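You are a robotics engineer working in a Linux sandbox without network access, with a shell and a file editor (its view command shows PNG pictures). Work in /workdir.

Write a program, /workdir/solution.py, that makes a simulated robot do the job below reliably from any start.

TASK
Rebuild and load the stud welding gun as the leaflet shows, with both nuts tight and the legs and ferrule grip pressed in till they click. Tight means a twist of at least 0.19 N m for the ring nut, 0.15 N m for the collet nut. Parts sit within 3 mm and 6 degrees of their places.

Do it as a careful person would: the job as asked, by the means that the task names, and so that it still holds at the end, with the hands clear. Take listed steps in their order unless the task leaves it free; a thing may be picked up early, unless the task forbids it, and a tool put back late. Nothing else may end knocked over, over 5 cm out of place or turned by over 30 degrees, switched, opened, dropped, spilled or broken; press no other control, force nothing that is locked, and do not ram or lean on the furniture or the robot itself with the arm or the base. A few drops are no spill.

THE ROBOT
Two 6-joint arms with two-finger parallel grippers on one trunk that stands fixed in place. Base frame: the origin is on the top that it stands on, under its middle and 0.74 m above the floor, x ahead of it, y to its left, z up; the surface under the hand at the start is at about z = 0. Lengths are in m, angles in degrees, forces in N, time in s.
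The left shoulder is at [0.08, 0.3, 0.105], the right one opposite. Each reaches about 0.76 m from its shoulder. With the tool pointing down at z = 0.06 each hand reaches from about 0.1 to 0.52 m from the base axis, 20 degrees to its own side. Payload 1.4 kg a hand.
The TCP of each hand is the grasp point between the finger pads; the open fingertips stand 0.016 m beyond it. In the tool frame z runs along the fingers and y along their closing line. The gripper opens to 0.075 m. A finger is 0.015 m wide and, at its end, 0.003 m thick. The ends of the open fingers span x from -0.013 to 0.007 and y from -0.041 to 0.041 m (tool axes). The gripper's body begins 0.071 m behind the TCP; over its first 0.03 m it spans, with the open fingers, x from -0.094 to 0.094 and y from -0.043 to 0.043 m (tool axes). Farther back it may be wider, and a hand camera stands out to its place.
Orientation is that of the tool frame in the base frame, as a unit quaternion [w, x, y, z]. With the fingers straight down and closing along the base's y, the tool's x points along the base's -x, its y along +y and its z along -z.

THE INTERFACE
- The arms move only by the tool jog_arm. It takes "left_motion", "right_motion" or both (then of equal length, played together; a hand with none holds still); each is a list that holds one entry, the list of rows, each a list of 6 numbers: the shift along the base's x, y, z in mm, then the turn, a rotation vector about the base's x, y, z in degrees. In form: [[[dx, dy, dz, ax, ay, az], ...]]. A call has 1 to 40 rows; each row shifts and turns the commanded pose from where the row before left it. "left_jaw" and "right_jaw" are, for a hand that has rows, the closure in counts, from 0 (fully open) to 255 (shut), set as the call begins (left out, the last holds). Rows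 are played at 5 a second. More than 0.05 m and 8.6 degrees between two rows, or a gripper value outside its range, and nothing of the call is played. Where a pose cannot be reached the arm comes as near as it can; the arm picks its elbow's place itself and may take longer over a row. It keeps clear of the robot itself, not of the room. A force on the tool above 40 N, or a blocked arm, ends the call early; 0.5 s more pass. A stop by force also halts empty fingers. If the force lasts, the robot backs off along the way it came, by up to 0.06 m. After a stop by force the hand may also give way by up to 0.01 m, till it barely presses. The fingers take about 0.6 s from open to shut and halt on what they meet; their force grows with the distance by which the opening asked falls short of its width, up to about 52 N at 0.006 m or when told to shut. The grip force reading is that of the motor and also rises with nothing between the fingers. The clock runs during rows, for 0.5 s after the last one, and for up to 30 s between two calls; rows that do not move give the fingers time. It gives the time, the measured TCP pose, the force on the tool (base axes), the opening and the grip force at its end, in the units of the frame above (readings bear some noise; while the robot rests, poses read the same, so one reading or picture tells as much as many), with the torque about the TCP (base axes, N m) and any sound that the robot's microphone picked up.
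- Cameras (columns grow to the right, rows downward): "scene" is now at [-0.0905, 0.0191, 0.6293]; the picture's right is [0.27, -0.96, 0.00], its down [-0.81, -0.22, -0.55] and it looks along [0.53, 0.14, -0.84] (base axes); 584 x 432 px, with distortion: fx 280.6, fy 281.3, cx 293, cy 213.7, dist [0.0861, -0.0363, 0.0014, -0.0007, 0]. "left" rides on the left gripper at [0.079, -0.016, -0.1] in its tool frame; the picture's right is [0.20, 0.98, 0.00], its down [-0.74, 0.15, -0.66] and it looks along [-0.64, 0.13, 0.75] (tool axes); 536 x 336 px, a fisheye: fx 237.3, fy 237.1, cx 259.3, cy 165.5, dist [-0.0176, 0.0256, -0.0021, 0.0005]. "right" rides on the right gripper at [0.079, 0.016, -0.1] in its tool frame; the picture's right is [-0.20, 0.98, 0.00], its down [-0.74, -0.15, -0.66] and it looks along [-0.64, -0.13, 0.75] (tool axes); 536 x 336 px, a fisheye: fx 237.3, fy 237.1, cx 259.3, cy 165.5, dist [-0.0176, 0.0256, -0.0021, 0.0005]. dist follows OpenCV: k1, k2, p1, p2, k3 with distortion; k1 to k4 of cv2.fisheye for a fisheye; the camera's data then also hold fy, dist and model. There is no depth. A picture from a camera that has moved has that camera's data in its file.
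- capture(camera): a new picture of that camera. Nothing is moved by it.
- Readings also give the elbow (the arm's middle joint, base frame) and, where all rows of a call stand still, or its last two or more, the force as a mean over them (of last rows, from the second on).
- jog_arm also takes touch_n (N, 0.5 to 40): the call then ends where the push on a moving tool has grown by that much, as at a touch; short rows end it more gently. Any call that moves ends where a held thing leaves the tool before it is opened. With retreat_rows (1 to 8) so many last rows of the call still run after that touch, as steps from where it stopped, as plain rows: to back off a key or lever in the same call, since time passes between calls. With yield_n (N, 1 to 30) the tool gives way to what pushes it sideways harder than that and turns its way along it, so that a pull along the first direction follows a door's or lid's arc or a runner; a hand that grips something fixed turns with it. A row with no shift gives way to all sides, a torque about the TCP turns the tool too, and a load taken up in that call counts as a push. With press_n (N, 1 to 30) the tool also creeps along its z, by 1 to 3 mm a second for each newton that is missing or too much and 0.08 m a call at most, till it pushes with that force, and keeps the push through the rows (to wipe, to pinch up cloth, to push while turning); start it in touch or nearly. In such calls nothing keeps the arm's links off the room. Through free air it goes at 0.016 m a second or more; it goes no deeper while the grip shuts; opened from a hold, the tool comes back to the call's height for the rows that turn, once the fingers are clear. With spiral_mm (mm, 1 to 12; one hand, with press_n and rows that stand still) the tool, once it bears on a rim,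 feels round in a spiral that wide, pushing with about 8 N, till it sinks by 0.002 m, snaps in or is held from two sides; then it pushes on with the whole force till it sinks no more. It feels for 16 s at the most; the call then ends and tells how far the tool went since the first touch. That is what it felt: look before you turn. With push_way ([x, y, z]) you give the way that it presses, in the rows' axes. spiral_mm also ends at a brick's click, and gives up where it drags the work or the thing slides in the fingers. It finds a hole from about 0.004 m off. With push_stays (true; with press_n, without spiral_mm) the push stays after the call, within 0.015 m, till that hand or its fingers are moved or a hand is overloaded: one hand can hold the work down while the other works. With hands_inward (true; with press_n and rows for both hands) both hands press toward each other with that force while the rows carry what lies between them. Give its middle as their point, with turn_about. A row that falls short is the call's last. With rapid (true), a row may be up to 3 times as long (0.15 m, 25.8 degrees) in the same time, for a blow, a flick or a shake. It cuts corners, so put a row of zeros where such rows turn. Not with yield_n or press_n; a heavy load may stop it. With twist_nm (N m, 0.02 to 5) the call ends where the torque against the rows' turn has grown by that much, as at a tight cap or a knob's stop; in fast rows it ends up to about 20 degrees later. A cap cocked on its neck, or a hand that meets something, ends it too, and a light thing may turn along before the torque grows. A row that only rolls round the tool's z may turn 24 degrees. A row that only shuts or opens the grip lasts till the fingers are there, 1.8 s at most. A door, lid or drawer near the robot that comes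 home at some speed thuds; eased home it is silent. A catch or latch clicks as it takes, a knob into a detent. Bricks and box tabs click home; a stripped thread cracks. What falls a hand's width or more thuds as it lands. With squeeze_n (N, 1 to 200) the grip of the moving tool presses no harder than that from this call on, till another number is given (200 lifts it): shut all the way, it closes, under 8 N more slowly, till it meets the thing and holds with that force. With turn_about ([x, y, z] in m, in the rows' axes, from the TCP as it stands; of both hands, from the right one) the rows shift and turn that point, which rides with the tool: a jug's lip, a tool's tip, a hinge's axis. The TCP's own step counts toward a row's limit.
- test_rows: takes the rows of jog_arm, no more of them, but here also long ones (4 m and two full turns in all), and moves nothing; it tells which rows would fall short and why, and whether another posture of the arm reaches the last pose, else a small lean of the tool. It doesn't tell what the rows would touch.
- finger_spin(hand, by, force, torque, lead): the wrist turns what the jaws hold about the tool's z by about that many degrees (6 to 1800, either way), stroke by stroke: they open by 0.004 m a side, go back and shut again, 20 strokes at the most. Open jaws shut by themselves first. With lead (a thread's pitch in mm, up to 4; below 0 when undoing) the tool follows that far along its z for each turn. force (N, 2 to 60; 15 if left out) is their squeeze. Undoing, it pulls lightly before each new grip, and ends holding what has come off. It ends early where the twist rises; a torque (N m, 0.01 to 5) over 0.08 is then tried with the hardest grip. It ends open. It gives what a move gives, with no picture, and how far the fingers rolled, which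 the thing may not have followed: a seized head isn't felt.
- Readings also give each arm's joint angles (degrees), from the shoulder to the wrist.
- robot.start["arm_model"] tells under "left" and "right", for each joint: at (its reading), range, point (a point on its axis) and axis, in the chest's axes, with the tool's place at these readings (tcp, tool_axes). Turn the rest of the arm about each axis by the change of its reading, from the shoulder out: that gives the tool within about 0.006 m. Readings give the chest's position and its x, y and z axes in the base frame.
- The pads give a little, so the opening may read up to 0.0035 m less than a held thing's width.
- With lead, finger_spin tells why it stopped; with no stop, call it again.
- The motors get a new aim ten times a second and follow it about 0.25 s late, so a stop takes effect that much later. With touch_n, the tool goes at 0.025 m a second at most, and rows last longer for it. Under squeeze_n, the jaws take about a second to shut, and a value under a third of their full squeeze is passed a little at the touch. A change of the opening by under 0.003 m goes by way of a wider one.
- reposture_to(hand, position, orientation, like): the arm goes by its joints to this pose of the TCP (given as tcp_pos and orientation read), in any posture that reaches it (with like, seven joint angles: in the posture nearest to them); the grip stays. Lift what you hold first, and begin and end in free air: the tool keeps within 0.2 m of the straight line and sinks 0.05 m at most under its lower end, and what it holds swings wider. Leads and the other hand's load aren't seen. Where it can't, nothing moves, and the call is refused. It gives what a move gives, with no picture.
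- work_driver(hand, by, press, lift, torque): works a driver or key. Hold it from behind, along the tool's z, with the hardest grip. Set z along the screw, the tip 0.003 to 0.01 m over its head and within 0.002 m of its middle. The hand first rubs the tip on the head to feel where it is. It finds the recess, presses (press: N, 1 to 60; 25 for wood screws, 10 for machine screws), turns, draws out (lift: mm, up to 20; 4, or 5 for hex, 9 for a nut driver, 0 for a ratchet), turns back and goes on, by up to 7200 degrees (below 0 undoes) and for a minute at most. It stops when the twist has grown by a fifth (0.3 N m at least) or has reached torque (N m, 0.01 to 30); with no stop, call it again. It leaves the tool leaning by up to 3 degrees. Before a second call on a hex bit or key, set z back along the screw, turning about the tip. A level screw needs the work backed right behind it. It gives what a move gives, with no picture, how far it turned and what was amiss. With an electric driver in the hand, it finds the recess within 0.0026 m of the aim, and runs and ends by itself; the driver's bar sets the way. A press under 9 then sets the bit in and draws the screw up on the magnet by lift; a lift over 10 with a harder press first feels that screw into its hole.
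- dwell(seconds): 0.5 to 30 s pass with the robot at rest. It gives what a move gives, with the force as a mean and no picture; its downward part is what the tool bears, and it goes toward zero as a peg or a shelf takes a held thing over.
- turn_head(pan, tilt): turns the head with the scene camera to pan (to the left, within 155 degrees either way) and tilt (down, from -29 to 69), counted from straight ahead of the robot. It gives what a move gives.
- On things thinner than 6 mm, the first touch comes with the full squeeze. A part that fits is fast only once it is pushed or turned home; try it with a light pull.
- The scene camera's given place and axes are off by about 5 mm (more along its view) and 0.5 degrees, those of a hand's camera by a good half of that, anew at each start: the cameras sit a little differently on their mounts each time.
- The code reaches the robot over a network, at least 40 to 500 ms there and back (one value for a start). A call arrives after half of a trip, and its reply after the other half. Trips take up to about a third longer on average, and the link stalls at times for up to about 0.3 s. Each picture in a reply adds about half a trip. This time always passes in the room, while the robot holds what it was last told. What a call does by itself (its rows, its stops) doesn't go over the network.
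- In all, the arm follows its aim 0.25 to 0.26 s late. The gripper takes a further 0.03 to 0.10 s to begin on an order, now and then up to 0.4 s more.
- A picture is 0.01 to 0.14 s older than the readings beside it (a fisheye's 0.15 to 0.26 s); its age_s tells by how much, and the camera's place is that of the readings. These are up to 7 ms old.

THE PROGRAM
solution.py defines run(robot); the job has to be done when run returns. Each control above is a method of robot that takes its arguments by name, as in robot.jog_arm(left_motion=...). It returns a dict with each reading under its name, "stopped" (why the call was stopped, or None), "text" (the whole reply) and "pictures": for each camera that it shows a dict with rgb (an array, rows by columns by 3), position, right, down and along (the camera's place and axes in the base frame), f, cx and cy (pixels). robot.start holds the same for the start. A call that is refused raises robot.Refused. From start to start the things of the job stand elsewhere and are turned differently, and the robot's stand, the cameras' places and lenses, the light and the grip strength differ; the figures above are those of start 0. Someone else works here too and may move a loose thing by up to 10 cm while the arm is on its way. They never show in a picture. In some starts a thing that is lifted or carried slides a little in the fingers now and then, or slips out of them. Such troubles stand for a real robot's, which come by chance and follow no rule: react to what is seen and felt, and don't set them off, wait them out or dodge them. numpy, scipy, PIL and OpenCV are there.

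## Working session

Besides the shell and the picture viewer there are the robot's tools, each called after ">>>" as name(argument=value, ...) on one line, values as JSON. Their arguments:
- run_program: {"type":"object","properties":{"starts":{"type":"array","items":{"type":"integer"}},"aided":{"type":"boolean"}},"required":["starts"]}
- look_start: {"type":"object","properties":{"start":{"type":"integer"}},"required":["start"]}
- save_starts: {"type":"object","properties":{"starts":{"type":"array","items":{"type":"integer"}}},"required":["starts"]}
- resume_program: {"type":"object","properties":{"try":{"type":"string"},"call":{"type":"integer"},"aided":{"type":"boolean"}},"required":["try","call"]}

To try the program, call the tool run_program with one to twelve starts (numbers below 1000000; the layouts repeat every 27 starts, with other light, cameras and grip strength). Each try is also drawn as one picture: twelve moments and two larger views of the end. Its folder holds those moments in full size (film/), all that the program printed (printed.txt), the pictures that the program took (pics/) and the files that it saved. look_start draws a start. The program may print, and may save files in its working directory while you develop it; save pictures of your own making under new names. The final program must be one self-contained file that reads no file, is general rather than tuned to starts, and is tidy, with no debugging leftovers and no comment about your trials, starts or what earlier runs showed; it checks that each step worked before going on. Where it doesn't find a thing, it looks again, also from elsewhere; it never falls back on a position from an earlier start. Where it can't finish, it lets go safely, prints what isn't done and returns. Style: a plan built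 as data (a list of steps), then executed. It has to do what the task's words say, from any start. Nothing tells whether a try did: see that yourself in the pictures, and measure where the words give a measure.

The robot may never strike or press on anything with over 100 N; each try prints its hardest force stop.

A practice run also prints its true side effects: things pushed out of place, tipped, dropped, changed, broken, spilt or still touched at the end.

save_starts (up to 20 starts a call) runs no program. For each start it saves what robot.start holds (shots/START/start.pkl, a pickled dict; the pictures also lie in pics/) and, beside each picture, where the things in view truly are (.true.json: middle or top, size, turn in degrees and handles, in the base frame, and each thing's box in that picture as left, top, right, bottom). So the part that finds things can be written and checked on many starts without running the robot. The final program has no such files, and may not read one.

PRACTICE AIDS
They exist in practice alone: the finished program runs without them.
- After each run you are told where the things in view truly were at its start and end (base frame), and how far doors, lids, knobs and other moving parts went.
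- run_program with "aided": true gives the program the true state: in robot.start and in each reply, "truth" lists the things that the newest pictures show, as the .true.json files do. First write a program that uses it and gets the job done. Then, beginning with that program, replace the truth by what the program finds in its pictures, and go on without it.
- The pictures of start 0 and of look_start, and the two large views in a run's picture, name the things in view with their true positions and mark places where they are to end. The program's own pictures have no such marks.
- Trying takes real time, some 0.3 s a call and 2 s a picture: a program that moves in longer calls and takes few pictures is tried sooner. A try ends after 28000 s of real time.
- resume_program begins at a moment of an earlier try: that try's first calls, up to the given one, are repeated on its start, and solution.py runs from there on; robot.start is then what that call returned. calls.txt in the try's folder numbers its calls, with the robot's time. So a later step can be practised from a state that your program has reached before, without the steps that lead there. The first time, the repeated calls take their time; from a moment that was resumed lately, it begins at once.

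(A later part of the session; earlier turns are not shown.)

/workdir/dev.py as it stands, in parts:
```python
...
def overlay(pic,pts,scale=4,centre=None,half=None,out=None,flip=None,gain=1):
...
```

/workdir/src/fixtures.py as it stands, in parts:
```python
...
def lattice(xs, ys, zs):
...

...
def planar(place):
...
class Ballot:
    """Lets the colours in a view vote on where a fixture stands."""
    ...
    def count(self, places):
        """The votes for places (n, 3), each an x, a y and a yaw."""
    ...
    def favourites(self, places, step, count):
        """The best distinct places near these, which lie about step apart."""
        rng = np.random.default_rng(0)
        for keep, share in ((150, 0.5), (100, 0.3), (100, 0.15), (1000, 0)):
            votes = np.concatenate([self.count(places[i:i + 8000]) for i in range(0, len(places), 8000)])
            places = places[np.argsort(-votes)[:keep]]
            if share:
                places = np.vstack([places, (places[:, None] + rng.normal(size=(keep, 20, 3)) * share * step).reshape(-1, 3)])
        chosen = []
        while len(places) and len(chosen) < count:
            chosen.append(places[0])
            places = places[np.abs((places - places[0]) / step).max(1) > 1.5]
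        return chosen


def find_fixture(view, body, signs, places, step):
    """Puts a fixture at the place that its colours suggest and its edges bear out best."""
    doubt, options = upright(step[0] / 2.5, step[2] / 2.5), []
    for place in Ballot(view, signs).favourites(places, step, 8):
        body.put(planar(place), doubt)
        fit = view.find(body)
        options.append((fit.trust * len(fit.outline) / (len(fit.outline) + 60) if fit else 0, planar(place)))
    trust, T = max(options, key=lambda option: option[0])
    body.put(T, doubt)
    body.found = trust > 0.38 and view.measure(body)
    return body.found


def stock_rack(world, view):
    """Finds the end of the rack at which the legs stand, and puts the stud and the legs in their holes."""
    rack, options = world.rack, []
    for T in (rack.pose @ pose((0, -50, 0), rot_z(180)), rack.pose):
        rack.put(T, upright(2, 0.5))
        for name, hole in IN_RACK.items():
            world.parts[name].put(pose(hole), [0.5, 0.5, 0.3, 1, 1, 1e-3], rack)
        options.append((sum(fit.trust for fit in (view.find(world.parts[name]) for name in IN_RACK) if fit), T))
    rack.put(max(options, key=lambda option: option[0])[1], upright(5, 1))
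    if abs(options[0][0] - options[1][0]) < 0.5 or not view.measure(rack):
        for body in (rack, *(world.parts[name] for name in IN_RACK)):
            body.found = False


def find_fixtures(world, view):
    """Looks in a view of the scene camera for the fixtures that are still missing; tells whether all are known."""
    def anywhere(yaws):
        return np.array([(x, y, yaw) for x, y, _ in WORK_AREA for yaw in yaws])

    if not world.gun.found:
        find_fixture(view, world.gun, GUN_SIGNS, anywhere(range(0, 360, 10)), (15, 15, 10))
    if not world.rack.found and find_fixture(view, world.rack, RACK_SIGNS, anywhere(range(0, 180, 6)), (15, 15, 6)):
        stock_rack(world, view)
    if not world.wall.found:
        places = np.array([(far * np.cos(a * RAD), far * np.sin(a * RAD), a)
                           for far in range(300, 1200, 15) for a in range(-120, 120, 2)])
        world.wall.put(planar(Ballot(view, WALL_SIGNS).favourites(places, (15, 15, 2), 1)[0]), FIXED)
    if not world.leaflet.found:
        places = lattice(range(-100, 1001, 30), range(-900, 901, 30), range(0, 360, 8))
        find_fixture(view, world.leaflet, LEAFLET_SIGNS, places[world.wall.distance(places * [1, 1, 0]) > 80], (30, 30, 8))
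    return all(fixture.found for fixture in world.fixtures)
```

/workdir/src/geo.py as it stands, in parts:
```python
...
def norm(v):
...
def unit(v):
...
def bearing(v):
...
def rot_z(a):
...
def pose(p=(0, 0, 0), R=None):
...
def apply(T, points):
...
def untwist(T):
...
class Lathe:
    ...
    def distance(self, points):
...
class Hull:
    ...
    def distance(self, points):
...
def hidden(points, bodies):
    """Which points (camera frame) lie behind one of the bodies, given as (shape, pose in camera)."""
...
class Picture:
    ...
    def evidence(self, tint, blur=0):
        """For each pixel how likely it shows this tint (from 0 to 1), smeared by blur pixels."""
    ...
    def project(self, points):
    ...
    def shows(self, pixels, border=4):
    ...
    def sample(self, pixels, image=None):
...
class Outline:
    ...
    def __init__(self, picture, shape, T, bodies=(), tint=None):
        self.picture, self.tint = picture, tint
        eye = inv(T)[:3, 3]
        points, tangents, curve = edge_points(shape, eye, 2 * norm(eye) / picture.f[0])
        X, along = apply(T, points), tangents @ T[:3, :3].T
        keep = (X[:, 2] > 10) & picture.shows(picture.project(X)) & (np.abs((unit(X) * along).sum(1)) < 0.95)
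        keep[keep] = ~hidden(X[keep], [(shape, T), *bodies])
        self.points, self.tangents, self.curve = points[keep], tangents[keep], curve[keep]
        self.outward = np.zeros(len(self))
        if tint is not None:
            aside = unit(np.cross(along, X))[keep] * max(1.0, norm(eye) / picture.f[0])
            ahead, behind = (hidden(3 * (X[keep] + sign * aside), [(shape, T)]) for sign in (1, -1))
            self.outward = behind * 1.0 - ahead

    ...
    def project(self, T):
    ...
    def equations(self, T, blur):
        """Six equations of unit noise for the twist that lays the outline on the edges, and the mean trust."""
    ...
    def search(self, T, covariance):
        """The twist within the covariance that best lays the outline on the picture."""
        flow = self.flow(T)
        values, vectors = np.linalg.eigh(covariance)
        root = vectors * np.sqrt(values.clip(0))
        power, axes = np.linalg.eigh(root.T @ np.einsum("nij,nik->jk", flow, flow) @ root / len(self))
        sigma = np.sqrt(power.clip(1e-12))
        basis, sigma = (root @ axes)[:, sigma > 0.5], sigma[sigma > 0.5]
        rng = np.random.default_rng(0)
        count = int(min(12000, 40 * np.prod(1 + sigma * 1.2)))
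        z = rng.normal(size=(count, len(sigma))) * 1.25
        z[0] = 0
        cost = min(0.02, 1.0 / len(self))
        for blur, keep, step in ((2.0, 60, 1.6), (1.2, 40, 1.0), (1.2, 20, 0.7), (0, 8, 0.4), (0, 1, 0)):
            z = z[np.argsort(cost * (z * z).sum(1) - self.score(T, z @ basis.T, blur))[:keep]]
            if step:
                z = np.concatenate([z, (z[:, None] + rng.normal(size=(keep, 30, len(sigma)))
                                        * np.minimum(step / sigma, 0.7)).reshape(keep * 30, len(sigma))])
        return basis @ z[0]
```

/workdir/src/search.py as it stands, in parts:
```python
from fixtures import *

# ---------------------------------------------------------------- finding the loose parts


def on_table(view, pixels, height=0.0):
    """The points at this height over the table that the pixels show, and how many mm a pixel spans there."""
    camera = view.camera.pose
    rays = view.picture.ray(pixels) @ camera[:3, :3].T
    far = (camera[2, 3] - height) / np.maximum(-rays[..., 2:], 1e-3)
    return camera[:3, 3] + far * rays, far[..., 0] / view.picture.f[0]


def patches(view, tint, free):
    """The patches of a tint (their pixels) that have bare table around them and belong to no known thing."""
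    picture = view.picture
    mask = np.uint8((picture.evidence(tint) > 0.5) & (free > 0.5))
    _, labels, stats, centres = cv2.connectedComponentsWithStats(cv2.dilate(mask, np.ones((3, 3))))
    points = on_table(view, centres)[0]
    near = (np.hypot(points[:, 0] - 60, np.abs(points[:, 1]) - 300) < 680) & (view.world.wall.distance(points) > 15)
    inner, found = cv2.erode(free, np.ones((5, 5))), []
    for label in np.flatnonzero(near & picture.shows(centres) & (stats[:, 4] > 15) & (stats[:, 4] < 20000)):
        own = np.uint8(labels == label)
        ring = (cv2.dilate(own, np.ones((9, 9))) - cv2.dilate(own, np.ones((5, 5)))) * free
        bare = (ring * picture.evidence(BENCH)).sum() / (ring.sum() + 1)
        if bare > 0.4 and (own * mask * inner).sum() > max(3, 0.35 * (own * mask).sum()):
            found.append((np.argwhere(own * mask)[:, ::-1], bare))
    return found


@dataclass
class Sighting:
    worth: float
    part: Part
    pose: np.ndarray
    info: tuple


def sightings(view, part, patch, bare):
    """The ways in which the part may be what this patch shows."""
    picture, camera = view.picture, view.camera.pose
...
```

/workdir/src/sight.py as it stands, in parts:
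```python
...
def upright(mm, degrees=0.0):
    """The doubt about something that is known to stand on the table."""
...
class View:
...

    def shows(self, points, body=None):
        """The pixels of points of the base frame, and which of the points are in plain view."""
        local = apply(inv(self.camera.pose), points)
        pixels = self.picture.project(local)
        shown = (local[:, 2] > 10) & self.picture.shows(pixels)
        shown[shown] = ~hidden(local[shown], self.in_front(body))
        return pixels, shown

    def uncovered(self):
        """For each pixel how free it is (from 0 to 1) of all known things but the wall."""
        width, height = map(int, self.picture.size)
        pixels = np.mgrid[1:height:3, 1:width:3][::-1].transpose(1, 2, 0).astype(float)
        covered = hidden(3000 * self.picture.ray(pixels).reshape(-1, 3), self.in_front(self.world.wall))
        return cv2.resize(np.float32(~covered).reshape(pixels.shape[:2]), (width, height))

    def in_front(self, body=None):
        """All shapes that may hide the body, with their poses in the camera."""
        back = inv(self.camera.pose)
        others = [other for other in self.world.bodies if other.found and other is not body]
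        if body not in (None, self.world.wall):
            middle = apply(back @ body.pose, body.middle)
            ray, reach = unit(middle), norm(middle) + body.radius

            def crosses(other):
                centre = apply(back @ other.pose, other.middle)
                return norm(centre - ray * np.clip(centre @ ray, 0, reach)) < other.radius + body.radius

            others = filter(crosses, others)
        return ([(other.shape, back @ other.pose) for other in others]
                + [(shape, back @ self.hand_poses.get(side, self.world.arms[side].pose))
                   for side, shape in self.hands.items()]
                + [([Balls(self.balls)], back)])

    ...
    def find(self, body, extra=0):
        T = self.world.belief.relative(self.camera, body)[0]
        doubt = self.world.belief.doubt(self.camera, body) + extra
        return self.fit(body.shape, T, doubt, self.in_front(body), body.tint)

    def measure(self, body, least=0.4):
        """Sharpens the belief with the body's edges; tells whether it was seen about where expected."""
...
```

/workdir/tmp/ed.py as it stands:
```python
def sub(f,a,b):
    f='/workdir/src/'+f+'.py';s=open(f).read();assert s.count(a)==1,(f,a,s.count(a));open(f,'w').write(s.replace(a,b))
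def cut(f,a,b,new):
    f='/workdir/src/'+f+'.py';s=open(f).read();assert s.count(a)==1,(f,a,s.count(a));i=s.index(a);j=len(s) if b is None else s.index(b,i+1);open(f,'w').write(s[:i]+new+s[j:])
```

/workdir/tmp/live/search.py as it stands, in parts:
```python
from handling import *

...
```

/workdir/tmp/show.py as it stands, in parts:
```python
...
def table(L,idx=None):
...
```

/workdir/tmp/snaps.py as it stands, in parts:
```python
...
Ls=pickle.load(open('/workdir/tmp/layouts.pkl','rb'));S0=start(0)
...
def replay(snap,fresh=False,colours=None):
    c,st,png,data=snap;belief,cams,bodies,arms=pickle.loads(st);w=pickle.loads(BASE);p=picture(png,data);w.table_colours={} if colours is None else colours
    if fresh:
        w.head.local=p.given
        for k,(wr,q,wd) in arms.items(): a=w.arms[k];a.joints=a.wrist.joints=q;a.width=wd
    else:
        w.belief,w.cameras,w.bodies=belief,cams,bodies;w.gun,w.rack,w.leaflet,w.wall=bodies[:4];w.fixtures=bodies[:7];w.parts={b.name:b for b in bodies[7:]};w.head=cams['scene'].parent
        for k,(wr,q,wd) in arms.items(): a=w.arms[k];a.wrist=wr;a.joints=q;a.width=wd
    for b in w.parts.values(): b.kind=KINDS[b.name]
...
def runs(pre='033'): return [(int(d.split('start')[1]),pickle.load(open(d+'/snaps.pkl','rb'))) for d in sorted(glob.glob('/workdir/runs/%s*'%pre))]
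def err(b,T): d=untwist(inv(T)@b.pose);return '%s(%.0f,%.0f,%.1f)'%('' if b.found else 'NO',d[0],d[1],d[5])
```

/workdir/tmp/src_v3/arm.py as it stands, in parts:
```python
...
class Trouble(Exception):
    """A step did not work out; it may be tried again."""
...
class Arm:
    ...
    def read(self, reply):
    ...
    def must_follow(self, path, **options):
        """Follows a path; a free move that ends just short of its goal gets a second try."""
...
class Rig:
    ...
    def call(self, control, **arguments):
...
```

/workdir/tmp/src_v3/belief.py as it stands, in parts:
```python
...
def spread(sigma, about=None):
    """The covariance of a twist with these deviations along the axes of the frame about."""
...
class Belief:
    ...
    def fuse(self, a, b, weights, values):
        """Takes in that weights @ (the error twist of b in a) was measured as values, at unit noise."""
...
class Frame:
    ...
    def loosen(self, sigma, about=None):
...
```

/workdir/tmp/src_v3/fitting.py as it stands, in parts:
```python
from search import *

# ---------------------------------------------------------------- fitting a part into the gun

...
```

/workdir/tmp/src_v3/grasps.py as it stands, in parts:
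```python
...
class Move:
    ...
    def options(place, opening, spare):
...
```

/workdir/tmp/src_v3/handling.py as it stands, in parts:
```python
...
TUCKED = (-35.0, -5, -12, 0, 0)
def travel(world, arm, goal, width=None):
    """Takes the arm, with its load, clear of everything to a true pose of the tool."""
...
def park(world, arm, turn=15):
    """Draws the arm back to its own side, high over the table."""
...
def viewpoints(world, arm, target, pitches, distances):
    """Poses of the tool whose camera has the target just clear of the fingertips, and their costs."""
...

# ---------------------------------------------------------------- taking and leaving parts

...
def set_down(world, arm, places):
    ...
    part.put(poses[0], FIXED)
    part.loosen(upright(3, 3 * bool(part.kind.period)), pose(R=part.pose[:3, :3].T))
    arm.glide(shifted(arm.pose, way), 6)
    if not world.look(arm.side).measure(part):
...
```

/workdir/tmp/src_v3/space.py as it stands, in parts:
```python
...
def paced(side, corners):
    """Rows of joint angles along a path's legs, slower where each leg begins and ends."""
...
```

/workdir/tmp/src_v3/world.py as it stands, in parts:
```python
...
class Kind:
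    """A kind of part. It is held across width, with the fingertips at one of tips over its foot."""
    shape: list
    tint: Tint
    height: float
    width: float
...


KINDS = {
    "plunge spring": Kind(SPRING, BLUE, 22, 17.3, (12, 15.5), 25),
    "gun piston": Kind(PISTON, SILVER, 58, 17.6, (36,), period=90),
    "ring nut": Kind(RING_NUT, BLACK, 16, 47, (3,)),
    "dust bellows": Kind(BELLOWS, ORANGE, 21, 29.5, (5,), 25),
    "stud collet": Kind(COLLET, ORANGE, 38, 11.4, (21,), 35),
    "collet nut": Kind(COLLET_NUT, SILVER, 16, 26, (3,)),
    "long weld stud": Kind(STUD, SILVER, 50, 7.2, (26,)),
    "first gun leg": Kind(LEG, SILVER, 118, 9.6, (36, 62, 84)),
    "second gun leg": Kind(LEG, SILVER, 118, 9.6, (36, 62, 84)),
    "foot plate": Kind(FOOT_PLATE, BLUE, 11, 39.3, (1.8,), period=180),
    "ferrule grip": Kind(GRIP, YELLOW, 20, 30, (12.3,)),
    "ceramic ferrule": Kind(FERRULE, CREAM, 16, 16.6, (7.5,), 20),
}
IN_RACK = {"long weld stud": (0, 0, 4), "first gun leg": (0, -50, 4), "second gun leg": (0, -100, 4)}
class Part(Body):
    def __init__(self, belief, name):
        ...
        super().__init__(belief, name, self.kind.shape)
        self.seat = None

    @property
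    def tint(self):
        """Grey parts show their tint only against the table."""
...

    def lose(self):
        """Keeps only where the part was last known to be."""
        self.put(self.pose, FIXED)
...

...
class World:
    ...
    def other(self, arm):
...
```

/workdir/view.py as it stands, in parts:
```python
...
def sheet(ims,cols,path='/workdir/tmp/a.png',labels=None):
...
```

View /workdir/tmp/a.png

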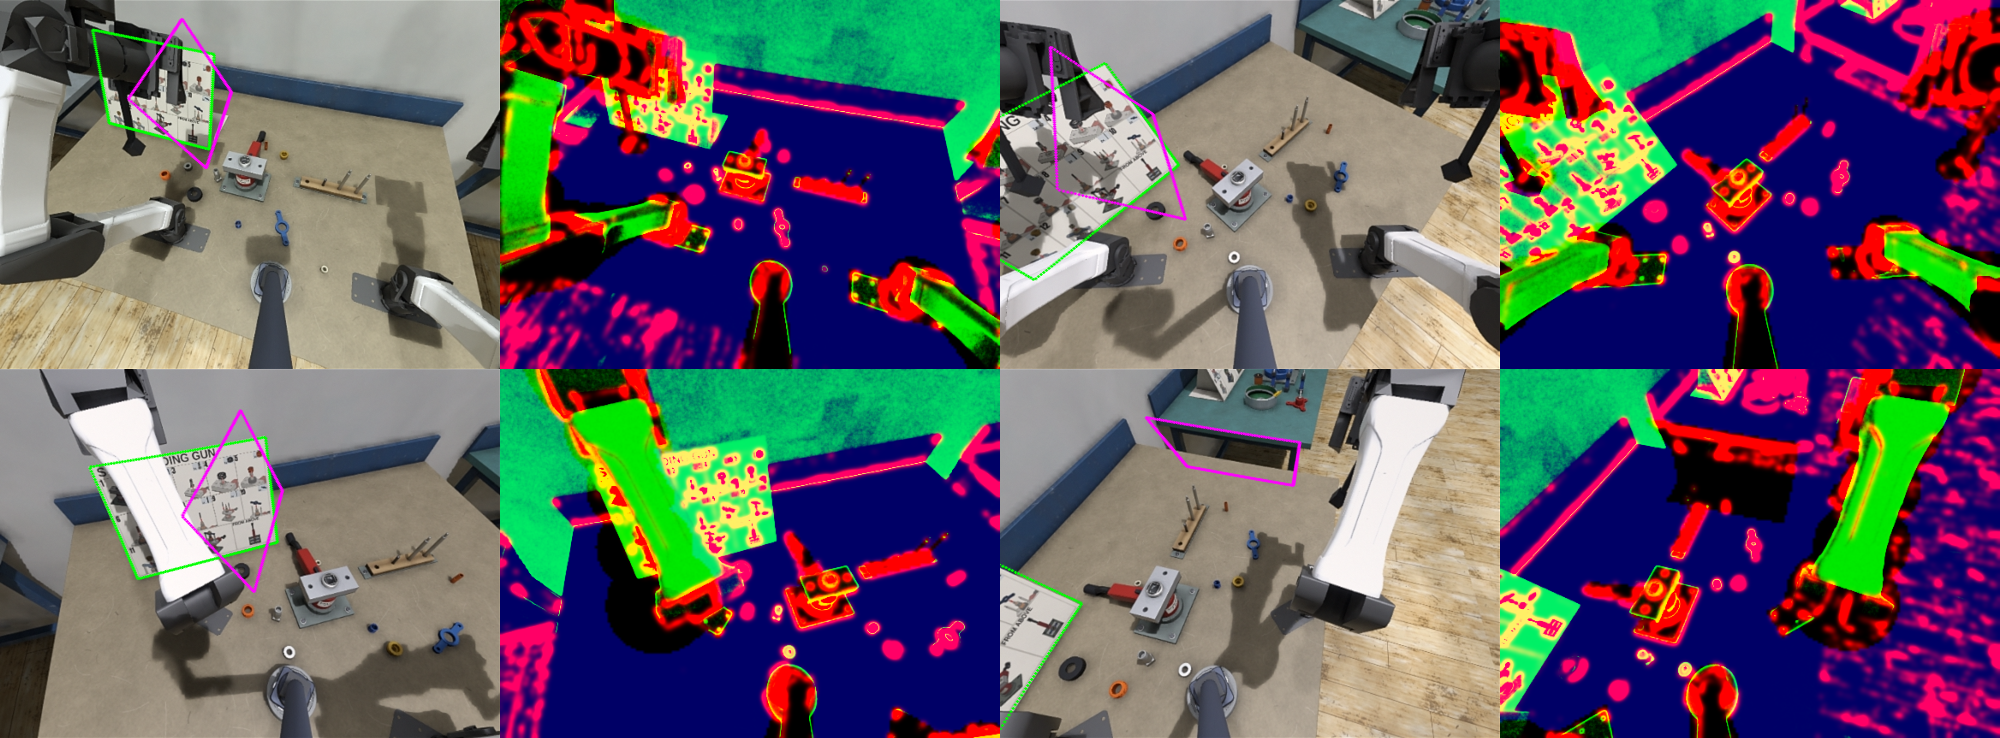

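```bash
cd /workdir && cat > tmp/t.py <<'EOF'
from ed import *
sub('fixtures','''        places = lattice(range(-100, 1001, 30), range(-900, 901, 30), range(0, 360, 8))
''','''        facing = bearing(world.wall.pose[:, 0]) - 90
        places = lattice(range(-100, 901, 20), range(-800, 801, 20), facing + np.arange(-36, 37, 6))
''')
sub('fixtures','> 80], (30, 30, 8))','> 80], (20, 20, 6))')
sub('fixtures','''    for place in Ballot(view, signs).favourites(places, step, 8):
''','''    ballot = Ballot(view, signs)
    for place in ballot.favourites(places, step, 8):
''')
sub('fixtures','''    body.put(T, doubt)
    body.found = trust''','''    body.put(T, doubt)
    body.dbg = trust, ballot.count(np.array([[*T[:2, 3], bearing(T[:, 0])]]))[0]
    body.found = trust''')
EOF
./py tmp/t.py; cat > tmp/fx.py <<'EOF'
from snaps import *
for s,S in runs()[int(sys.argv[1])::2]:
    T=Ls[s%27];o=[]
    for i in (0,1,2,3):
        w,v=replay(S[i],True);find_fixtures(w,v);W=inv(T['gun']@pose([447,0,0]))@w.wall.pose
        for b,k in ((w.gun,'gun'),(w.rack,'rack'),(w.leaflet,'leaflet')):
            d=untwist(inv(T[k])@b.pose);bad=norm(d[:2])>20
            o+=[('BAD' if bad and b.found else 'no' if bad else '' if b.found else 'MISS')+'%.2f/%.2f'%b.dbg]
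        o+=['|']
    print(s,*o)
EOF
./py tmp/fx.py 0 & ./py tmp/fx.py 1; wait
```

```text
57 0.57/1.75 0.51/1.44 0.65/1.45 | 0.60/1.73 0.51/1.46 0.64/1.45 | 0.61/1.74 0.50/1.49 0.64/1.44 | 0.62/1.77 0.50/1.41 0.66/1.43 |
66 0.59/1.39 0.52/1.55 0.59/1.18 | 0.59/1.35 0.52/1.53 0.65/1.39 | 0.60/1.37 0.49/1.59 0.65/1.41 | 0.61/1.40 0.50/1.55 no0.18/0.64 |
70 0.60/1.38 0.53/1.24 0.73/1.31 | 0.61/1.33 0.47/1.29 0.73/1.30 | 0.65/1.38 MISS0.49/1.02 0.73/1.34 | 0.61/1.37 0.47/1.22 0.72/1.22 |
75 0.62/1.72 0.56/1.40 no0.16/0.71 | 0.61/1.69 0.55/1.39 no0.11/0.83 | 0.61/1.71 0.53/1.37 no0.35/0.72 | 0.62/1.68 0.55/1.35 no0.15/0.64 |
80 0.62/1.39 0.45/1.47 0.64/1.30 | 0.62/1.32 0.46/1.46 0.67/1.37 | 0.64/1.42 0.52/1.55 0.67/1.42 | 0.62/1.41 0.52/1.44 0.58/0.96 |
54 0.61/1.36 0.55/1.45 0.65/0.94 | 0.61/1.23 0.55/1.39 0.69/1.15 | 0.63/1.35 0.55/1.45 0.70/1.31 | 0.65/1.41 0.54/1.45 no0.10/0.47 |
63 0.59/1.40 0.52/1.57 0.57/0.84 | 0.58/1.36 0.52/1.55 0.67/1.17 | 0.61/1.40 0.53/1.58 0.66/1.23 | 0.63/1.42 0.51/1.57 no0.11/0.44 |
69 0.61/1.46 0.56/1.61 0.59/0.84 | 0.61/1.39 0.55/1.58 0.63/1.14 | 0.62/1.45 0.53/1.59 0.70/1.36 | 0.65/1.52 0.55/1.58 no0.17/0.44 |
71 0.69/1.39 0.55/1.48 0.65/1.22 | 0.69/1.36 0.55/1.44 0.68/1.29 | 0.68/1.39 0.60/1.47 0.72/1.35 | 0.70/1.39 0.54/1.44 no0.08/0.77 |
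79 0.68/1.42 0.52/1.47 0.61/0.98 | 0.67/1.39 0.53/1.50 0.70/1.23 | 0.67/1.44 0.57/1.55 0.70/1.28 | 0.64/1.41 0.52/1.46 0.56/0.65 |
```

```bash
cd /workdir && cat > tmp/t.py <<'EOF'
from snaps import *
RS=dict(runs());T=Ls[21]['leaflet']
for i in (0,1,2):
    w,v=replay(RS[75][i],True);find_fixtures(w,v);print(err(w.leaflet,T),w.wall.distance(T[None,:3,3]),bearing(w.wall.pose[:,0]),bearing(T[:,0]))
    w.leaflet.found=False
    B=Ballot(v,LEAFLET_SIGNS);al=B.votes
    for P in (T,w.leaflet.pose):
        o=[]
        for x in al: B.votes=[x];o.append(B.count(np.array([[*P[:2,3],bearing(P[:,0])]]))[0])
        print(np.round(o,2),sum(o))
    w.leaflet.put(T,upright(8,2.4));f=v.find(w.leaflet);print(f.trust,len(f.outline))
EOF
./py tmp/t.py
```

```text
NO(39,-99,42.7) [131.41] 47.105804499158175 -42.0
[ 0.12  0.09  0.21  0.05  0.03 -0.01] 0.47577196
[0.07 0.09 0.35 0.12 0.07 0.  ] 0.70653456
0.9358360378672738 103
NO(126,-8,42.0) [122.11] 47.91840404430338 -42.0
[0.15 0.13 0.15 0.05 0.03 0.05] 0.5405868
[0.11 0.1  0.38 0.12 0.07 0.06] 0.8288688
0.8978652440757249 132
NO(55,10,-4.8) [152.48] 45.14271889115766 -42.0
[0.17 0.12 0.12 0.05 0.06 0.07] 0.60221493
[0.18 0.16 0.18 0.06 0.06 0.08] 0.7203254
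0.853149346946326 143
```

```bash
cd /workdir && cat > tmp/t.py <<'EOF'
from ed import *
cut('fixtures','''        rng = np.random.default_rng(0)
        for keep, share in ((150''','''def find_fixture(''','''        votes = np.concatenate([self.count(places[i:i + 8000]) for i in range(0, len(places), 8000)])
        places, chosen = places[np.argsort(-votes)[:5000]], []
        while len(places) and len(chosen) < count:
            chosen.append(places[0])
            places = places[np.abs((places - places[0]) / step).max(1) > 2.2]
        chosen = np.array(chosen)
        for share in 0.6, 0.3, 0.15:
            near = chosen[:, None] + lattice(*[(-1, 0, 1)] * 3) * share * step
            chosen = near[np.arange(len(near)), self.count(near.reshape(-1, 3)).reshape(len(near), -1).argmax(1)]
        return chosen[np.argsort(-self.count(chosen))]


''')
sub('fixtures','''def find_fixture(view, body, signs, places, step):''','''def find_fixture(view, body, signs, places, step, count=8):''')
sub('fixtures','''favourites(places, step, 8)''','''favourites(places, step, count)''')
sub('fixtures','''doubt, options = upright(step[0] / 2.5, step[2] / 2.5), []''','''doubt, options = upright(step[0] / 2, step[2] / 2), []''')
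sub('fixtures','''(20, 20, 6))''','''(20, 20, 6), 40)''')
sub('fixtures','''(15, 15, 2), 1)[0]''','''(15, 15, 2), 4)[0]''')
EOF
./py tmp/t.py; time ./py tmp/fx.py 0 & ./py tmp/fx.py 1; wait
```

```text
57 0.57/1.38 0.51/1.39 0.66/0.95 | 0.60/1.39 0.51/0.70 0.65/0.95 | 0.61/1.74 0.51/1.48 0.65/0.81 | 0.62/1.76 0.50/1.38 0.66/1.43 |
66 0.59/1.40 0.53/0.92 0.61/0.90 | 0.59/1.35 0.52/0.84 0.66/1.20 | 0.60/1.37 0.49/0.89 0.66/1.06 | 0.60/1.40 0.51/0.60 BAD0.45/0.54 |
70 0.61/1.38 0.53/0.80 0.73/1.06 | 0.60/1.32 0.48/0.61 0.73/1.07 | 0.65/1.38 MISS0.49/0.98 0.73/1.33 | 0.61/1.37 0.47/1.22 0.72/1.13 |
75 0.62/1.72 0.56/1.08 0.59/0.66 | 0.61/1.69 0.55/0.82 0.61/0.60 | 0.62/1.70 0.53/1.08 0.60/0.65 | 0.62/1.29 0.55/0.72 0.50/0.43 |
80 0.62/1.39 BAD0.47/0.83 BAD0.65/0.92 | 0.62/1.32 0.46/0.84 0.68/0.98 | 0.64/1.41 0.52/0.91 0.67/1.02 | 0.62/0.89 0.52/0.86 0.58/0.57 |
54 0.62/0.81 0.55/0.88 0.65/0.95 | 0.61/1.23 0.55/0.86 BAD0.69/0.91 | 0.63/0.78 0.55/0.88 0.70/1.04 | 0.65/1.41 0.55/0.90 0.48/0.44 |
63 0.59/0.98 0.52/1.56 0.58/0.61 | 0.59/0.94 0.52/0.87 0.67/1.02 | 0.61/1.38 0.54/0.89 0.66/0.94 | 0.63/1.42 0.52/1.57 0.39/0.35 |
69 0.61/1.46 0.56/0.88 0.56/0.63 | 0.62/0.98 0.55/0.79 0.63/0.80 | 0.62/1.42 0.54/0.87 0.70/1.36 | 0.65/1.51 0.55/0.89 0.45/0.38 |
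71 0.69/1.37 0.55/0.73 0.64/1.23 | 0.69/1.36 0.55/1.44 0.68/0.97 | 0.68/1.38 0.61/0.93 0.72/1.08 | 0.70/1.37 0.54/0.72 BAD0.53/0.74 |
79 0.68/1.44 0.52/0.79 0.60/0.90 | 0.67/1.39 0.53/0.82 0.70/0.98 | 0.67/0.92 0.57/1.54 0.70/1.25 | 0.64/1.41 0.52/0.76 BAD0.56/0.65 |
real	1m55.707s
user	1m52.349s
sys	0m2.470s
```

```bash
cd /workdir && cat > tmp/t.py <<'EOF'
from ed import *
cut('fixtures','''    doubt, options = upright(step[0] / 2''','''def stock_rack(''','''    ballot, options = Ballot(view, signs), [(0, (0, 0, 0))]
    for place in ballot.favourites(places, step, count):
        body.put(planar(place), upright(step[0] / 2, step[2] / 2))
        fit = view.find(body)
        if fit is not None:
            T = view.camera.pose @ fit.pose
            place = (*T[:2, 3], bearing(T[:, 0]))
            options.append((fit.trust * len(fit.outline) / (len(fit.outline) + 60) + 0.3 * ballot.count(np.array([place]))[0], place))
    worth, place = max(options)
    body.put(planar(place), upright(8, 2))
    body.dbg = worth, ballot.count(np.array([place]))[0]
    body.found = worth > 0.6 and view.measure(body)
    return body.found


''')
EOF
./py tmp/t.py; time ./py tmp/fx.py 0 & ./py tmp/fx.py 1; wait
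```

```text
54 1.01/1.32 0.98/1.42 0.89/0.81 | 0.97/1.18 0.96/1.36 1.02/1.09 | 1.01/1.29 0.98/1.43 1.08/1.26 | 1.05/1.34 0.98/1.44 MISS0.55/0.25 |
63 1.00/1.36 0.99/1.55 0.80/0.73 | 0.98/1.32 0.98/1.51 1.00/1.11 | 1.02/1.35 1.00/1.54 0.99/1.09 | 1.03/1.36 0.98/1.56 MISS0.47/0.26 |
69 1.04/1.43 1.03/1.58 0.79/0.68 | 1.02/1.33 1.01/1.53 0.95/1.03 | 1.03/1.38 1.00/1.54 1.10/1.35 | 1.06/1.39 1.02/1.57 MISS0.53/0.29 |
71 1.09/1.33 0.98/1.45 0.98/1.11 | 1.08/1.31 0.97/1.39 1.05/1.24 | 1.09/1.34 1.02/1.37 1.10/1.29 | 1.10/1.34 0.96/1.40 0.70/0.57 |
79 1.10/1.40 0.95/1.44 0.85/0.79 | 1.08/1.37 0.96/1.45 1.05/1.14 | 1.10/1.43 1.01/1.48 1.07/1.22 | 1.03/1.29 0.95/1.43 0.68/0.41 |
57 1.07/1.69 0.92/1.36 1.08/1.43 | 1.10/1.65 0.94/1.42 1.07/1.42 | 1.11/1.68 0.94/1.45 1.07/1.42 | 1.11/1.62 0.89/1.31 1.09/1.41 |
66 0.99/1.33 0.98/1.53 0.91/1.00 | 0.98/1.28 0.97/1.51 1.04/1.26 | 1.00/1.32 0.95/1.55 1.05/1.30 | 1.00/1.33 0.96/1.54 no0.37/0.53 |
70 1.01/1.35 0.90/1.22 1.10/1.22 | 0.99/1.30 0.86/1.28 1.10/1.22 | 1.05/1.35 MISS0.74/0.84 1.12/1.29 | 1.02/1.35 0.82/1.16 1.05/1.12 |
75 1.10/1.62 0.97/1.37 0.73/0.46 | 1.09/1.58 0.96/1.35 0.78/0.54 | 1.09/1.57 0.93/1.31 0.79/0.62 | 1.09/1.56 0.94/1.31 0.61/0.35 |
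80 1.01/1.31 0.87/1.40 1.01/1.19 | 0.99/1.24 0.87/1.39 1.07/1.31 | 1.03/1.31 0.94/1.40 1.09/1.40 | 1.02/1.33 0.93/1.40 0.79/0.70 |
real	2m8.191s
user	2m4.540s
sys	0m2.445s
```

```bash
cd /workdir && cat > tmp/t.py <<'EOF'
from ed import *
sub('fixtures','''    body.dbg = worth, ballot.count(np.array([place]))[0]
    body.found = worth > 0.6 and''','''    body.found = worth > 0.65 and''')
sub('geo','''        keep = (X[:, 2] > 10) & picture.shows(picture.project(X)) & (np.abs((unit(X) * along).sum(1)) < 0.95)
        keep[keep] = ~hidden(X[keep], [(shape, T), *bodies])
''','''        facing = (np.abs((unit(X) * along).sum(1)) < 0.95) & ~hidden(X, [(shape, T)])
        keep = facing & (X[:, 2] > 10) & picture.shows(picture.project(X))
        keep[keep] = ~hidden(X[keep], bodies)
        self.share = keep.sum() / max(facing.sum(), 1)
''')
sub('world','''    """A kind of part. It is held across width, with the fingertips at one of tips over its foot."""
    shape: list
    tint: Tint
''','''    """A kind of part. On the table its edges and tint usually add up to clarity.

    It is held across width, with the fingertips at one of tips over its foot."""
    shape: list
    tint: Tint
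    clarity: float
''')
s=open('/workdir/src/world.py').read()
for a,b in (('SPRING, BLUE',1.4),('PISTON, SILVER',1.0),('RING_NUT, BLACK',1.35),('BELLOWS, ORANGE',1.5),('COLLET, ORANGE',1.6),('COLLET_NUT, SILVER',1.3),('STUD, SILVER',1.0),('LEG, SILVER',1.0),('FOOT_PLATE, BLUE',1.5),('GRIP, YELLOW',1.4),('FERRULE, CREAM',1.05)):
    s=s.replace('('+a+',','(%s, %s,'%(a,b))
open('/workdir/src/world.py','w').write(s)
sub('world','''        self.seat = None

    @property
    def tint''','''        self.seat, self.missed = None, []

    @property
    def loose(self):
        return self.found and self.parent is None

    @property
    def tint''')
sub('world','''    def lose(self):
''','''    def unsettle(self, mm, degrees):
        """Allows for its lying elsewhere on the table."""
        self.loosen(upright(mm, degrees * bool(self.kind.period)), pose(self.middle, self.pose[:3, :3].T))

    def lose(self):
''')
sub('handling','''    part.loosen(upright(3, 3 * bool(part.kind.period)), pose(R=part.pose[:3, :3].T))
''','''    part.unsettle(3, 3)
''')
# split handling: travel / looking first, then search, then taking
s=open('/workdir/src/handling.py').read();i=s.index('# ---------------------------------------------------------------- taking and leaving parts')
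open('/workdir/src/travel.py','w').write(s[:i].rstrip()+'\n');open('/workdir/src/handling.py','w').write('from search import *\n\n'+s[i:])
sub('fixtures','from handling import *','from travel import *')
sub('fitting','from search import *','from handling import *')
open('/workdir/src/search.py','w').write('''from fixtures import *

# ---------------------------------------------------------------- finding the loose parts

LIKELY, DOUBTFUL = 0.72, 0.55


def on_table(view, pixels, height=0.0):
    """The points at this height over the table that the pixels show, and how many mm a pixel spans there."""
    camera = view.camera.pose
    rays = view.picture.ray(pixels) @ camera[:3, :3].T
    far = (camera[2, 3] - height) / np.maximum(-rays[..., 2:], 1e-3)
    return camera[:3, 3] + far * rays, far[..., 0] / view.picture.f[0]


def patches(view, tint, free):
    """The patches of a tint (their pixels) that have bare table around them and belong to no known thing."""
    picture = view.picture
    mask = np.uint8((picture.evidence(tint) > 0.5) & (free > 0.5))
    _, labels, stats, centres = cv2.connectedComponentsWithStats(cv2.dilate(mask, np.ones((3, 3))))
    points, scales = on_table(view, centres)
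    near = (np.hypot(points[:, 0] - 60, np.abs(points[:, 1]) - 300) < 680) & (view.world.wall.distance(points) > 15)
    inner, found = cv2.erode(free, np.ones((5, 5))), []
    for label in np.flatnonzero(near & picture.shows(centres) & (scales < 3.8) & (stats[:, 4] > 15))[:80]:
        own = np.uint8(labels == label)
        ring = (cv2.dilate(own, np.ones((9, 9))) - cv2.dilate(own, np.ones((5, 5)))) * free
        bare = (ring * picture.evidence(BENCH)).sum() / (ring.sum() + 1)
        if label and bare > 0.5 and (own * mask * inner).sum() > max(3, 0.35 * (own * mask).sum()):
            found.append(np.argwhere(own * mask)[:, ::-1])
    return found


def covered_share(view, part, fit, patch):
    """How much of the patch the fitted part accounts for."""
    shifts = np.array([(0, 0), (1.5, 0), (-1.5, 0), (0, 1.5), (0, -1.5)])
    rays = view.picture.ray(patch[::1 + len(patch) // 200, None] + shifts).reshape(-1, 3)
    return hidden(3000 * rays, [(part.shape, fit.pose)]).reshape(-1, 5).any(1).mean()


def likeness(part, fit):
    """How well a fit on the table compares with the usual look of the part, which counts 1."""
    return (fit.trust + fit.contrast) / part.kind.clarity


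def sightings(view, part, patch):
    """The fits of the part to this patch, and what each is worth."""
    camera = view.camera.pose
    middle, scale = on_table(view, patch.mean(0), part.middle[2])
    if not 0.25 * part.radius < (np.ptp(patch, axis=0) + 1).max() * scale < 3 * part.radius + 4 * scale:
        return
    covers = view.in_front(middle, part.radius + 20, part)
    doubt = spread(upright(3 + 1.5 * scale + part.radius / 8, 10 * bool(part.kind.period)))
    for yaw in np.arange(0, part.kind.period or 1, 30):
        fit = view.fit(part.shape, inv(camera) @ pose(middle * [1, 1, 0], rot_z(yaw)), doubt, covers, part.kind.tint)
        if fit is not None:
            worth = likeness(part, fit) * covered_share(view, part, fit, patch) * min(1, 0.25 + fit.outline.share)
            missed = sum(norm(place - (camera @ fit.pose)[:3, 3]) < 15 for place in part.missed)
            yield worth - 0.15 * missed * (scale > 1.3), part, fit, patch


def spot(view, parts, free):
    """Looks in a view for these parts; each patch goes to the part that explains it best."""
    found = [sighting for tint in {part.kind.tint for part in parts} for patch in patches(view, tint, free)
             for part in parts if part.kind.tint is tint for sighting in sightings(view, part, patch)]
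    taken = []
    for worth, part, fit, patch in sorted(found, key=lambda sighting: -sighting[0]):
        if worth > LIKELY and not part.found and all(covered_share(view, *other, patch) < 0.3 for other in taken):
            taken.append((part, fit))
            part.put(view.camera.pose @ fit.pose, FIXED)
            part.unsettle(20, 10)
            view.world.belief.fuse(view.camera, part, *fit.outline.equations(fit.pose, 0.8)[:2])


def recheck(view, part):
    """Measures a loose part again, or gives it up where the view shows plainly that it is not there."""
    fit = view.find(part)
    if fit is None or fit.outline.share < 0.6 or norm(fit.pose[:3, 3]) / view.picture.f[0] > 2.2:
        return
    if likeness(part, fit) > DOUBTFUL:
        view.world.belief.fuse(view.camera, part, fit.weights, fit.values)
    elif fit.outline.share > 0.85:
        part.missed.append(part.position)
        part.lose()


def take_stock(view):
    """Brings the loose parts up to date with a view; tells for each point of the work area whether it shows."""
    parts = view.world.parts.values()
    for part in parts:
        if part.loose:
            recheck(view, part)
    free = view.uncovered()
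    spot(view, [part for part in parts if not part.found], free)
    pixels, shown = view.shows(WORK_AREA + 8 * UP)
    plain = view.picture.sample(pixels[:, None], cv2.erode(free, np.ones((9, 9))))[:, 0] > 0.5
    return shown & plain & view.picture.shows(pixels, 12) & (on_table(view, pixels)[1] < 3.4)


def look_at(world, target, arms, eyes):
    """Has one of the arms look at a point, from a place away from the earlier eyes."""
    options = []
    for arm in arms:
        tools, costs = viewpoints(world, arm, target, (-5, 10, 25, 40), (210, 260, 330))
        for eye in eyes:
            costs = costs + 25 * np.exp(-((unit(tools[:, :3, 3] - target) - unit(eye - target)) ** 2).sum(1) / 0.5)
        options += [(costs.min(), arm, tools[costs.argmin()])] if len(costs) else []
    if not options:
        raise Trouble("no hand can look there")
    _, arm, tool = min(options, key=lambda option: option[0])
    eyes.append(tool[:3, 3])
    travel(world, arm, tool, arm.FULL_WIDTH)
    return world.look(arm.side)


def calibrate(world, arm):
    """Learns where the hand truly is from two views of the gun."""
    eyes = []
    for _ in range(2):
        take_stock(look_at(world, apply(world.gun.pose, 60 * UP), [arm], eyes))


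def search(world, parts, centre, reach, looks):
    """Looks for the parts at the spots not yet seen, first at those within reach of the centre."""
    gaps = np.min([body.distance(WORK_AREA + 8 * UP) for body in world.fixtures], 0)
    chance = (gaps > 6) * (0.02 + np.exp(-((WORK_AREA - centre)[:, :2] ** 2).sum(1) / reach ** 2))
    spots, eyes = WORK_AREA[::5], []
    nearness = np.exp(-((spots[:, None] - WORK_AREA) ** 2).sum(2) / 70 ** 2)
    for look in range(looks):
        if all(part.found for part in parts):
            break
        with suppress(Trouble):
            if look % 5 == 0:
                view = world.look("scene")
            else:
                best = (nearness @ chance).argmax()
                chance *= 1 - 0.5 * nearness[best]
                view = look_at(world, spots[best] + 8 * UP, world.arms.values(), eyes[-3:] if False else eyes)
            chance *= 1 - (0.7 if view.name == "scene" else 0.85) * take_stock(view)


def locate(world, part):
    search(world, [part], part.position, 170, 10)
    if not part.found:
        raise Trouble(f"the {part.name} is nowhere to be seen")


class Survey:
    """Finds the fixtures, the hands' true places and the loose parts."""

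    def __str__(self):
        return "looking the bench over"

    def do(self, world):
        for arm in world.arms.values():
            if world.setbacks:
                park(world, arm, 50 * (world.setbacks % 2))
            else:
                arm.must_follow(paced(arm.side, [arm.joints, np.array([arm.joints[0], *TUCKED])]))
        for pan in 15, 40, -15, -40:
            world.rig.call("turn_head", pan=pan, tilt=58 - 3 * world.setbacks)
            view = world.look("scene")
            if find_fixtures(world, view):
                break
        else:
            raise Trouble("the gun, the rack or the leaflet is not in sight")
        take_stock(view)
        world.rig.call("turn_head", pan=0, tilt=60)
        take_stock(world.look("scene"))
        for arm in world.arms.values():
            calibrate(world, arm)
            park(world, arm)
        search(world, world.parts.values(), world.gun.position, 400, 8)
'''.replace('eyes[-3:] if False else eyes','eyes'))
cut('sight','''    def in_front(self, body=None):''','''        return ([(other.shape''','''    def in_front(self, point=None, radius=0.0, but=None):
        """All shapes but one that may hide a ball at the point (or anything), with their poses in the camera."""
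        back = inv(self.camera.pose)
        others = [other for other in self.world.bodies if other.found and other is not but]
        if point is not None:
            middle = apply(back, point)
            ray, reach = unit(middle), norm(middle) + radius

            def crosses(other):
                centre = apply(back @ other.pose, other.middle)
                return norm(centre - ray * np.clip(centre @ ray, 0, reach)) < other.radius + radius

            others = filter(crosses, others)
''')
sub('sight','def shows(self, points, body=None):','def shows(self, points):')
sub('sight','hidden(local[shown], self.in_front(body))','hidden(local[shown], self.in_front())')
sub('sight','self.in_front(self.world.wall)','self.in_front(but=self.world.wall)')
sub('sight','self.in_front(body), body.tint)','self.in_front(apply(body.pose, body.middle), body.radius, body), body.tint)')
EOF
./py tmp/t.py; cat > tmp/sp.py <<'EOF'
from snaps import *
import time
for s,S in runs()[int(sys.argv[1])::2]:
    T=Ls[s%27];colours={}
    for i,snap in enumerate(S):
        if i==1: continue
        w,v=replay(snap,False,colours)
        loose=[p for p in w.parts.values() if p.name not in IN_RACK]
        for p in loose: p.missed=[];p.found=False
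        vis={p.name:v.shows(apply(T[p.name],p.middle)[None])[1][0] and (v.name=='scene' or norm(T[p.name][:3,3]-v.camera.position)<450) for p in loose}
        take_stock(v)
        bad=['%s %.0f'%(p.name,norm(p.position-T[p.name][:3,3])) for p in loose if p.found and norm(p.position-T[p.name][:3,3])>20]
        miss=[p.name for p in loose if not p.found and vis[p.name]]
        if bad or miss: print(s,i,v.name,sum(p.found for p in loose),'BAD' if bad else '',*bad,'miss' if miss else '',*miss)
EOF
time ./py tmp/sp.py 0 & ./py tmp/sp.py 1; wait
```

```text
57 0 scene 8  miss gun piston
57 2 scene 8  miss gun piston
57 3 scene 5  miss gun piston dust bellows collet nut
70 2 scene 5  miss ceramic ferrule
70 3 scene 7  miss ceramic ferrule
70 4 left 5  miss gun piston
70 6 left 4  miss gun piston
70 7 right 3  miss collet nut
70 9 right 7  miss dust bellows
75 2 scene 8  miss ring nut
80 0 scene 6  miss stud collet ferrule grip ceramic ferrule
80 2 scene 7  miss ferrule grip
80 3 scene 8  miss ferrule grip
80 9 right 7  miss ceramic ferrule
54 0 scene 8  miss collet nut
54 2 scene 7  miss collet nut
54 4 left 4  miss ring nut
54 5 left 4 BAD ceramic ferrule 842 miss gun piston
63 5 left 2  miss ring nut
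69 2 scene 5  miss collet nut
69 5 left 4  miss ring nut
71 2 scene 7  miss collet nut
71 3 scene 7  miss ceramic ferrule
79 0 scene 8  miss ring nut
79 2 scene 8  miss ring nut
79 3 scene 8  miss ring nut
real	2m16.151s
user	2m8.979s
sys	0m7.004s
```

```bash
cd /workdir && cat > tmp/t.py <<'EOF'
from snaps import *
RS=dict(runs());ims=[]
for s,i,n in ((57,0,'gun piston'),(70,4,'gun piston'),(70,6,'gun piston'),(80,0,'stud collet'),(80,2,'ferrule grip'),(80,0,'ceramic ferrule'),(54,0,'collet nut'),(54,4,'ring nut'),(63,5,'ring nut'),(69,2,'collet nut'),(71,2,'collet nut'),(79,0,'ring nut'),(54,5,'gun piston'),(70,7,'collet nut')):
    w,v=replay(RS[s][i]);T=Ls[s%27][n];p=w.parts[n]
    for q in w.parts.values(): q.missed=[];q.found=q.name in IN_RACK
    px=v.shows(apply(T,p.middle)[None])[0];free=v.uncovered()
    P=[x for x in patches(v,p.kind.tint,free) if np.linalg.norm(x-px,axis=1).min()<10]
    print(s,i,n,'scale %.1f'%on_table(v,px)[1][0],[(len(x),[(round(a,2),round(likeness(p,f),2),round(f.outline.share,2)) for a,_,f,_ in sightings(v,p,x)][:1]) for x in P])
    ims.append(overlay(v.picture,[px],centre=px[0],half=30,out=240))
sheet(ims,7)
EOF
./py tmp/t.py | sed 's/np.float64//g'
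```

```text
57 0 gun piston scale 4.0 []
70 4 gun piston scale 1.7 [(77, [((0.7), 0.7, (1.0))])]
70 6 gun piston scale 2.1 []
80 0 stud collet scale 3.5 []
80 2 ferrule grip scale 2.8 [(102, [((0.7), 0.7, (1.0))])]
80 0 ceramic ferrule scale 3.6 [(6, [((0.64), 0.64, (1.0))])]
54 0 collet nut scale 3.1 [(85, [])]
54 4 ring nut scale 1.6 []
63 5 ring nut scale 1.4 [(928, [((0.41), 0.7, (0.82))])]
69 2 collet nut scale 3.2 [(28, [((0.69), 0.78, (0.63))])]
71 2 collet nut scale 3.0 [(75, [])]
79 0 ring nut scale 3.1 [(47, [((0.51), 0.9, (0.32))])]
54 5 gun piston scale 1.2 [(65, [((0.45), 0.63, (0.51))])]
70 7 collet nut scale 1.2 [(407, [((0.68), 0.99, (0.48))])]
```

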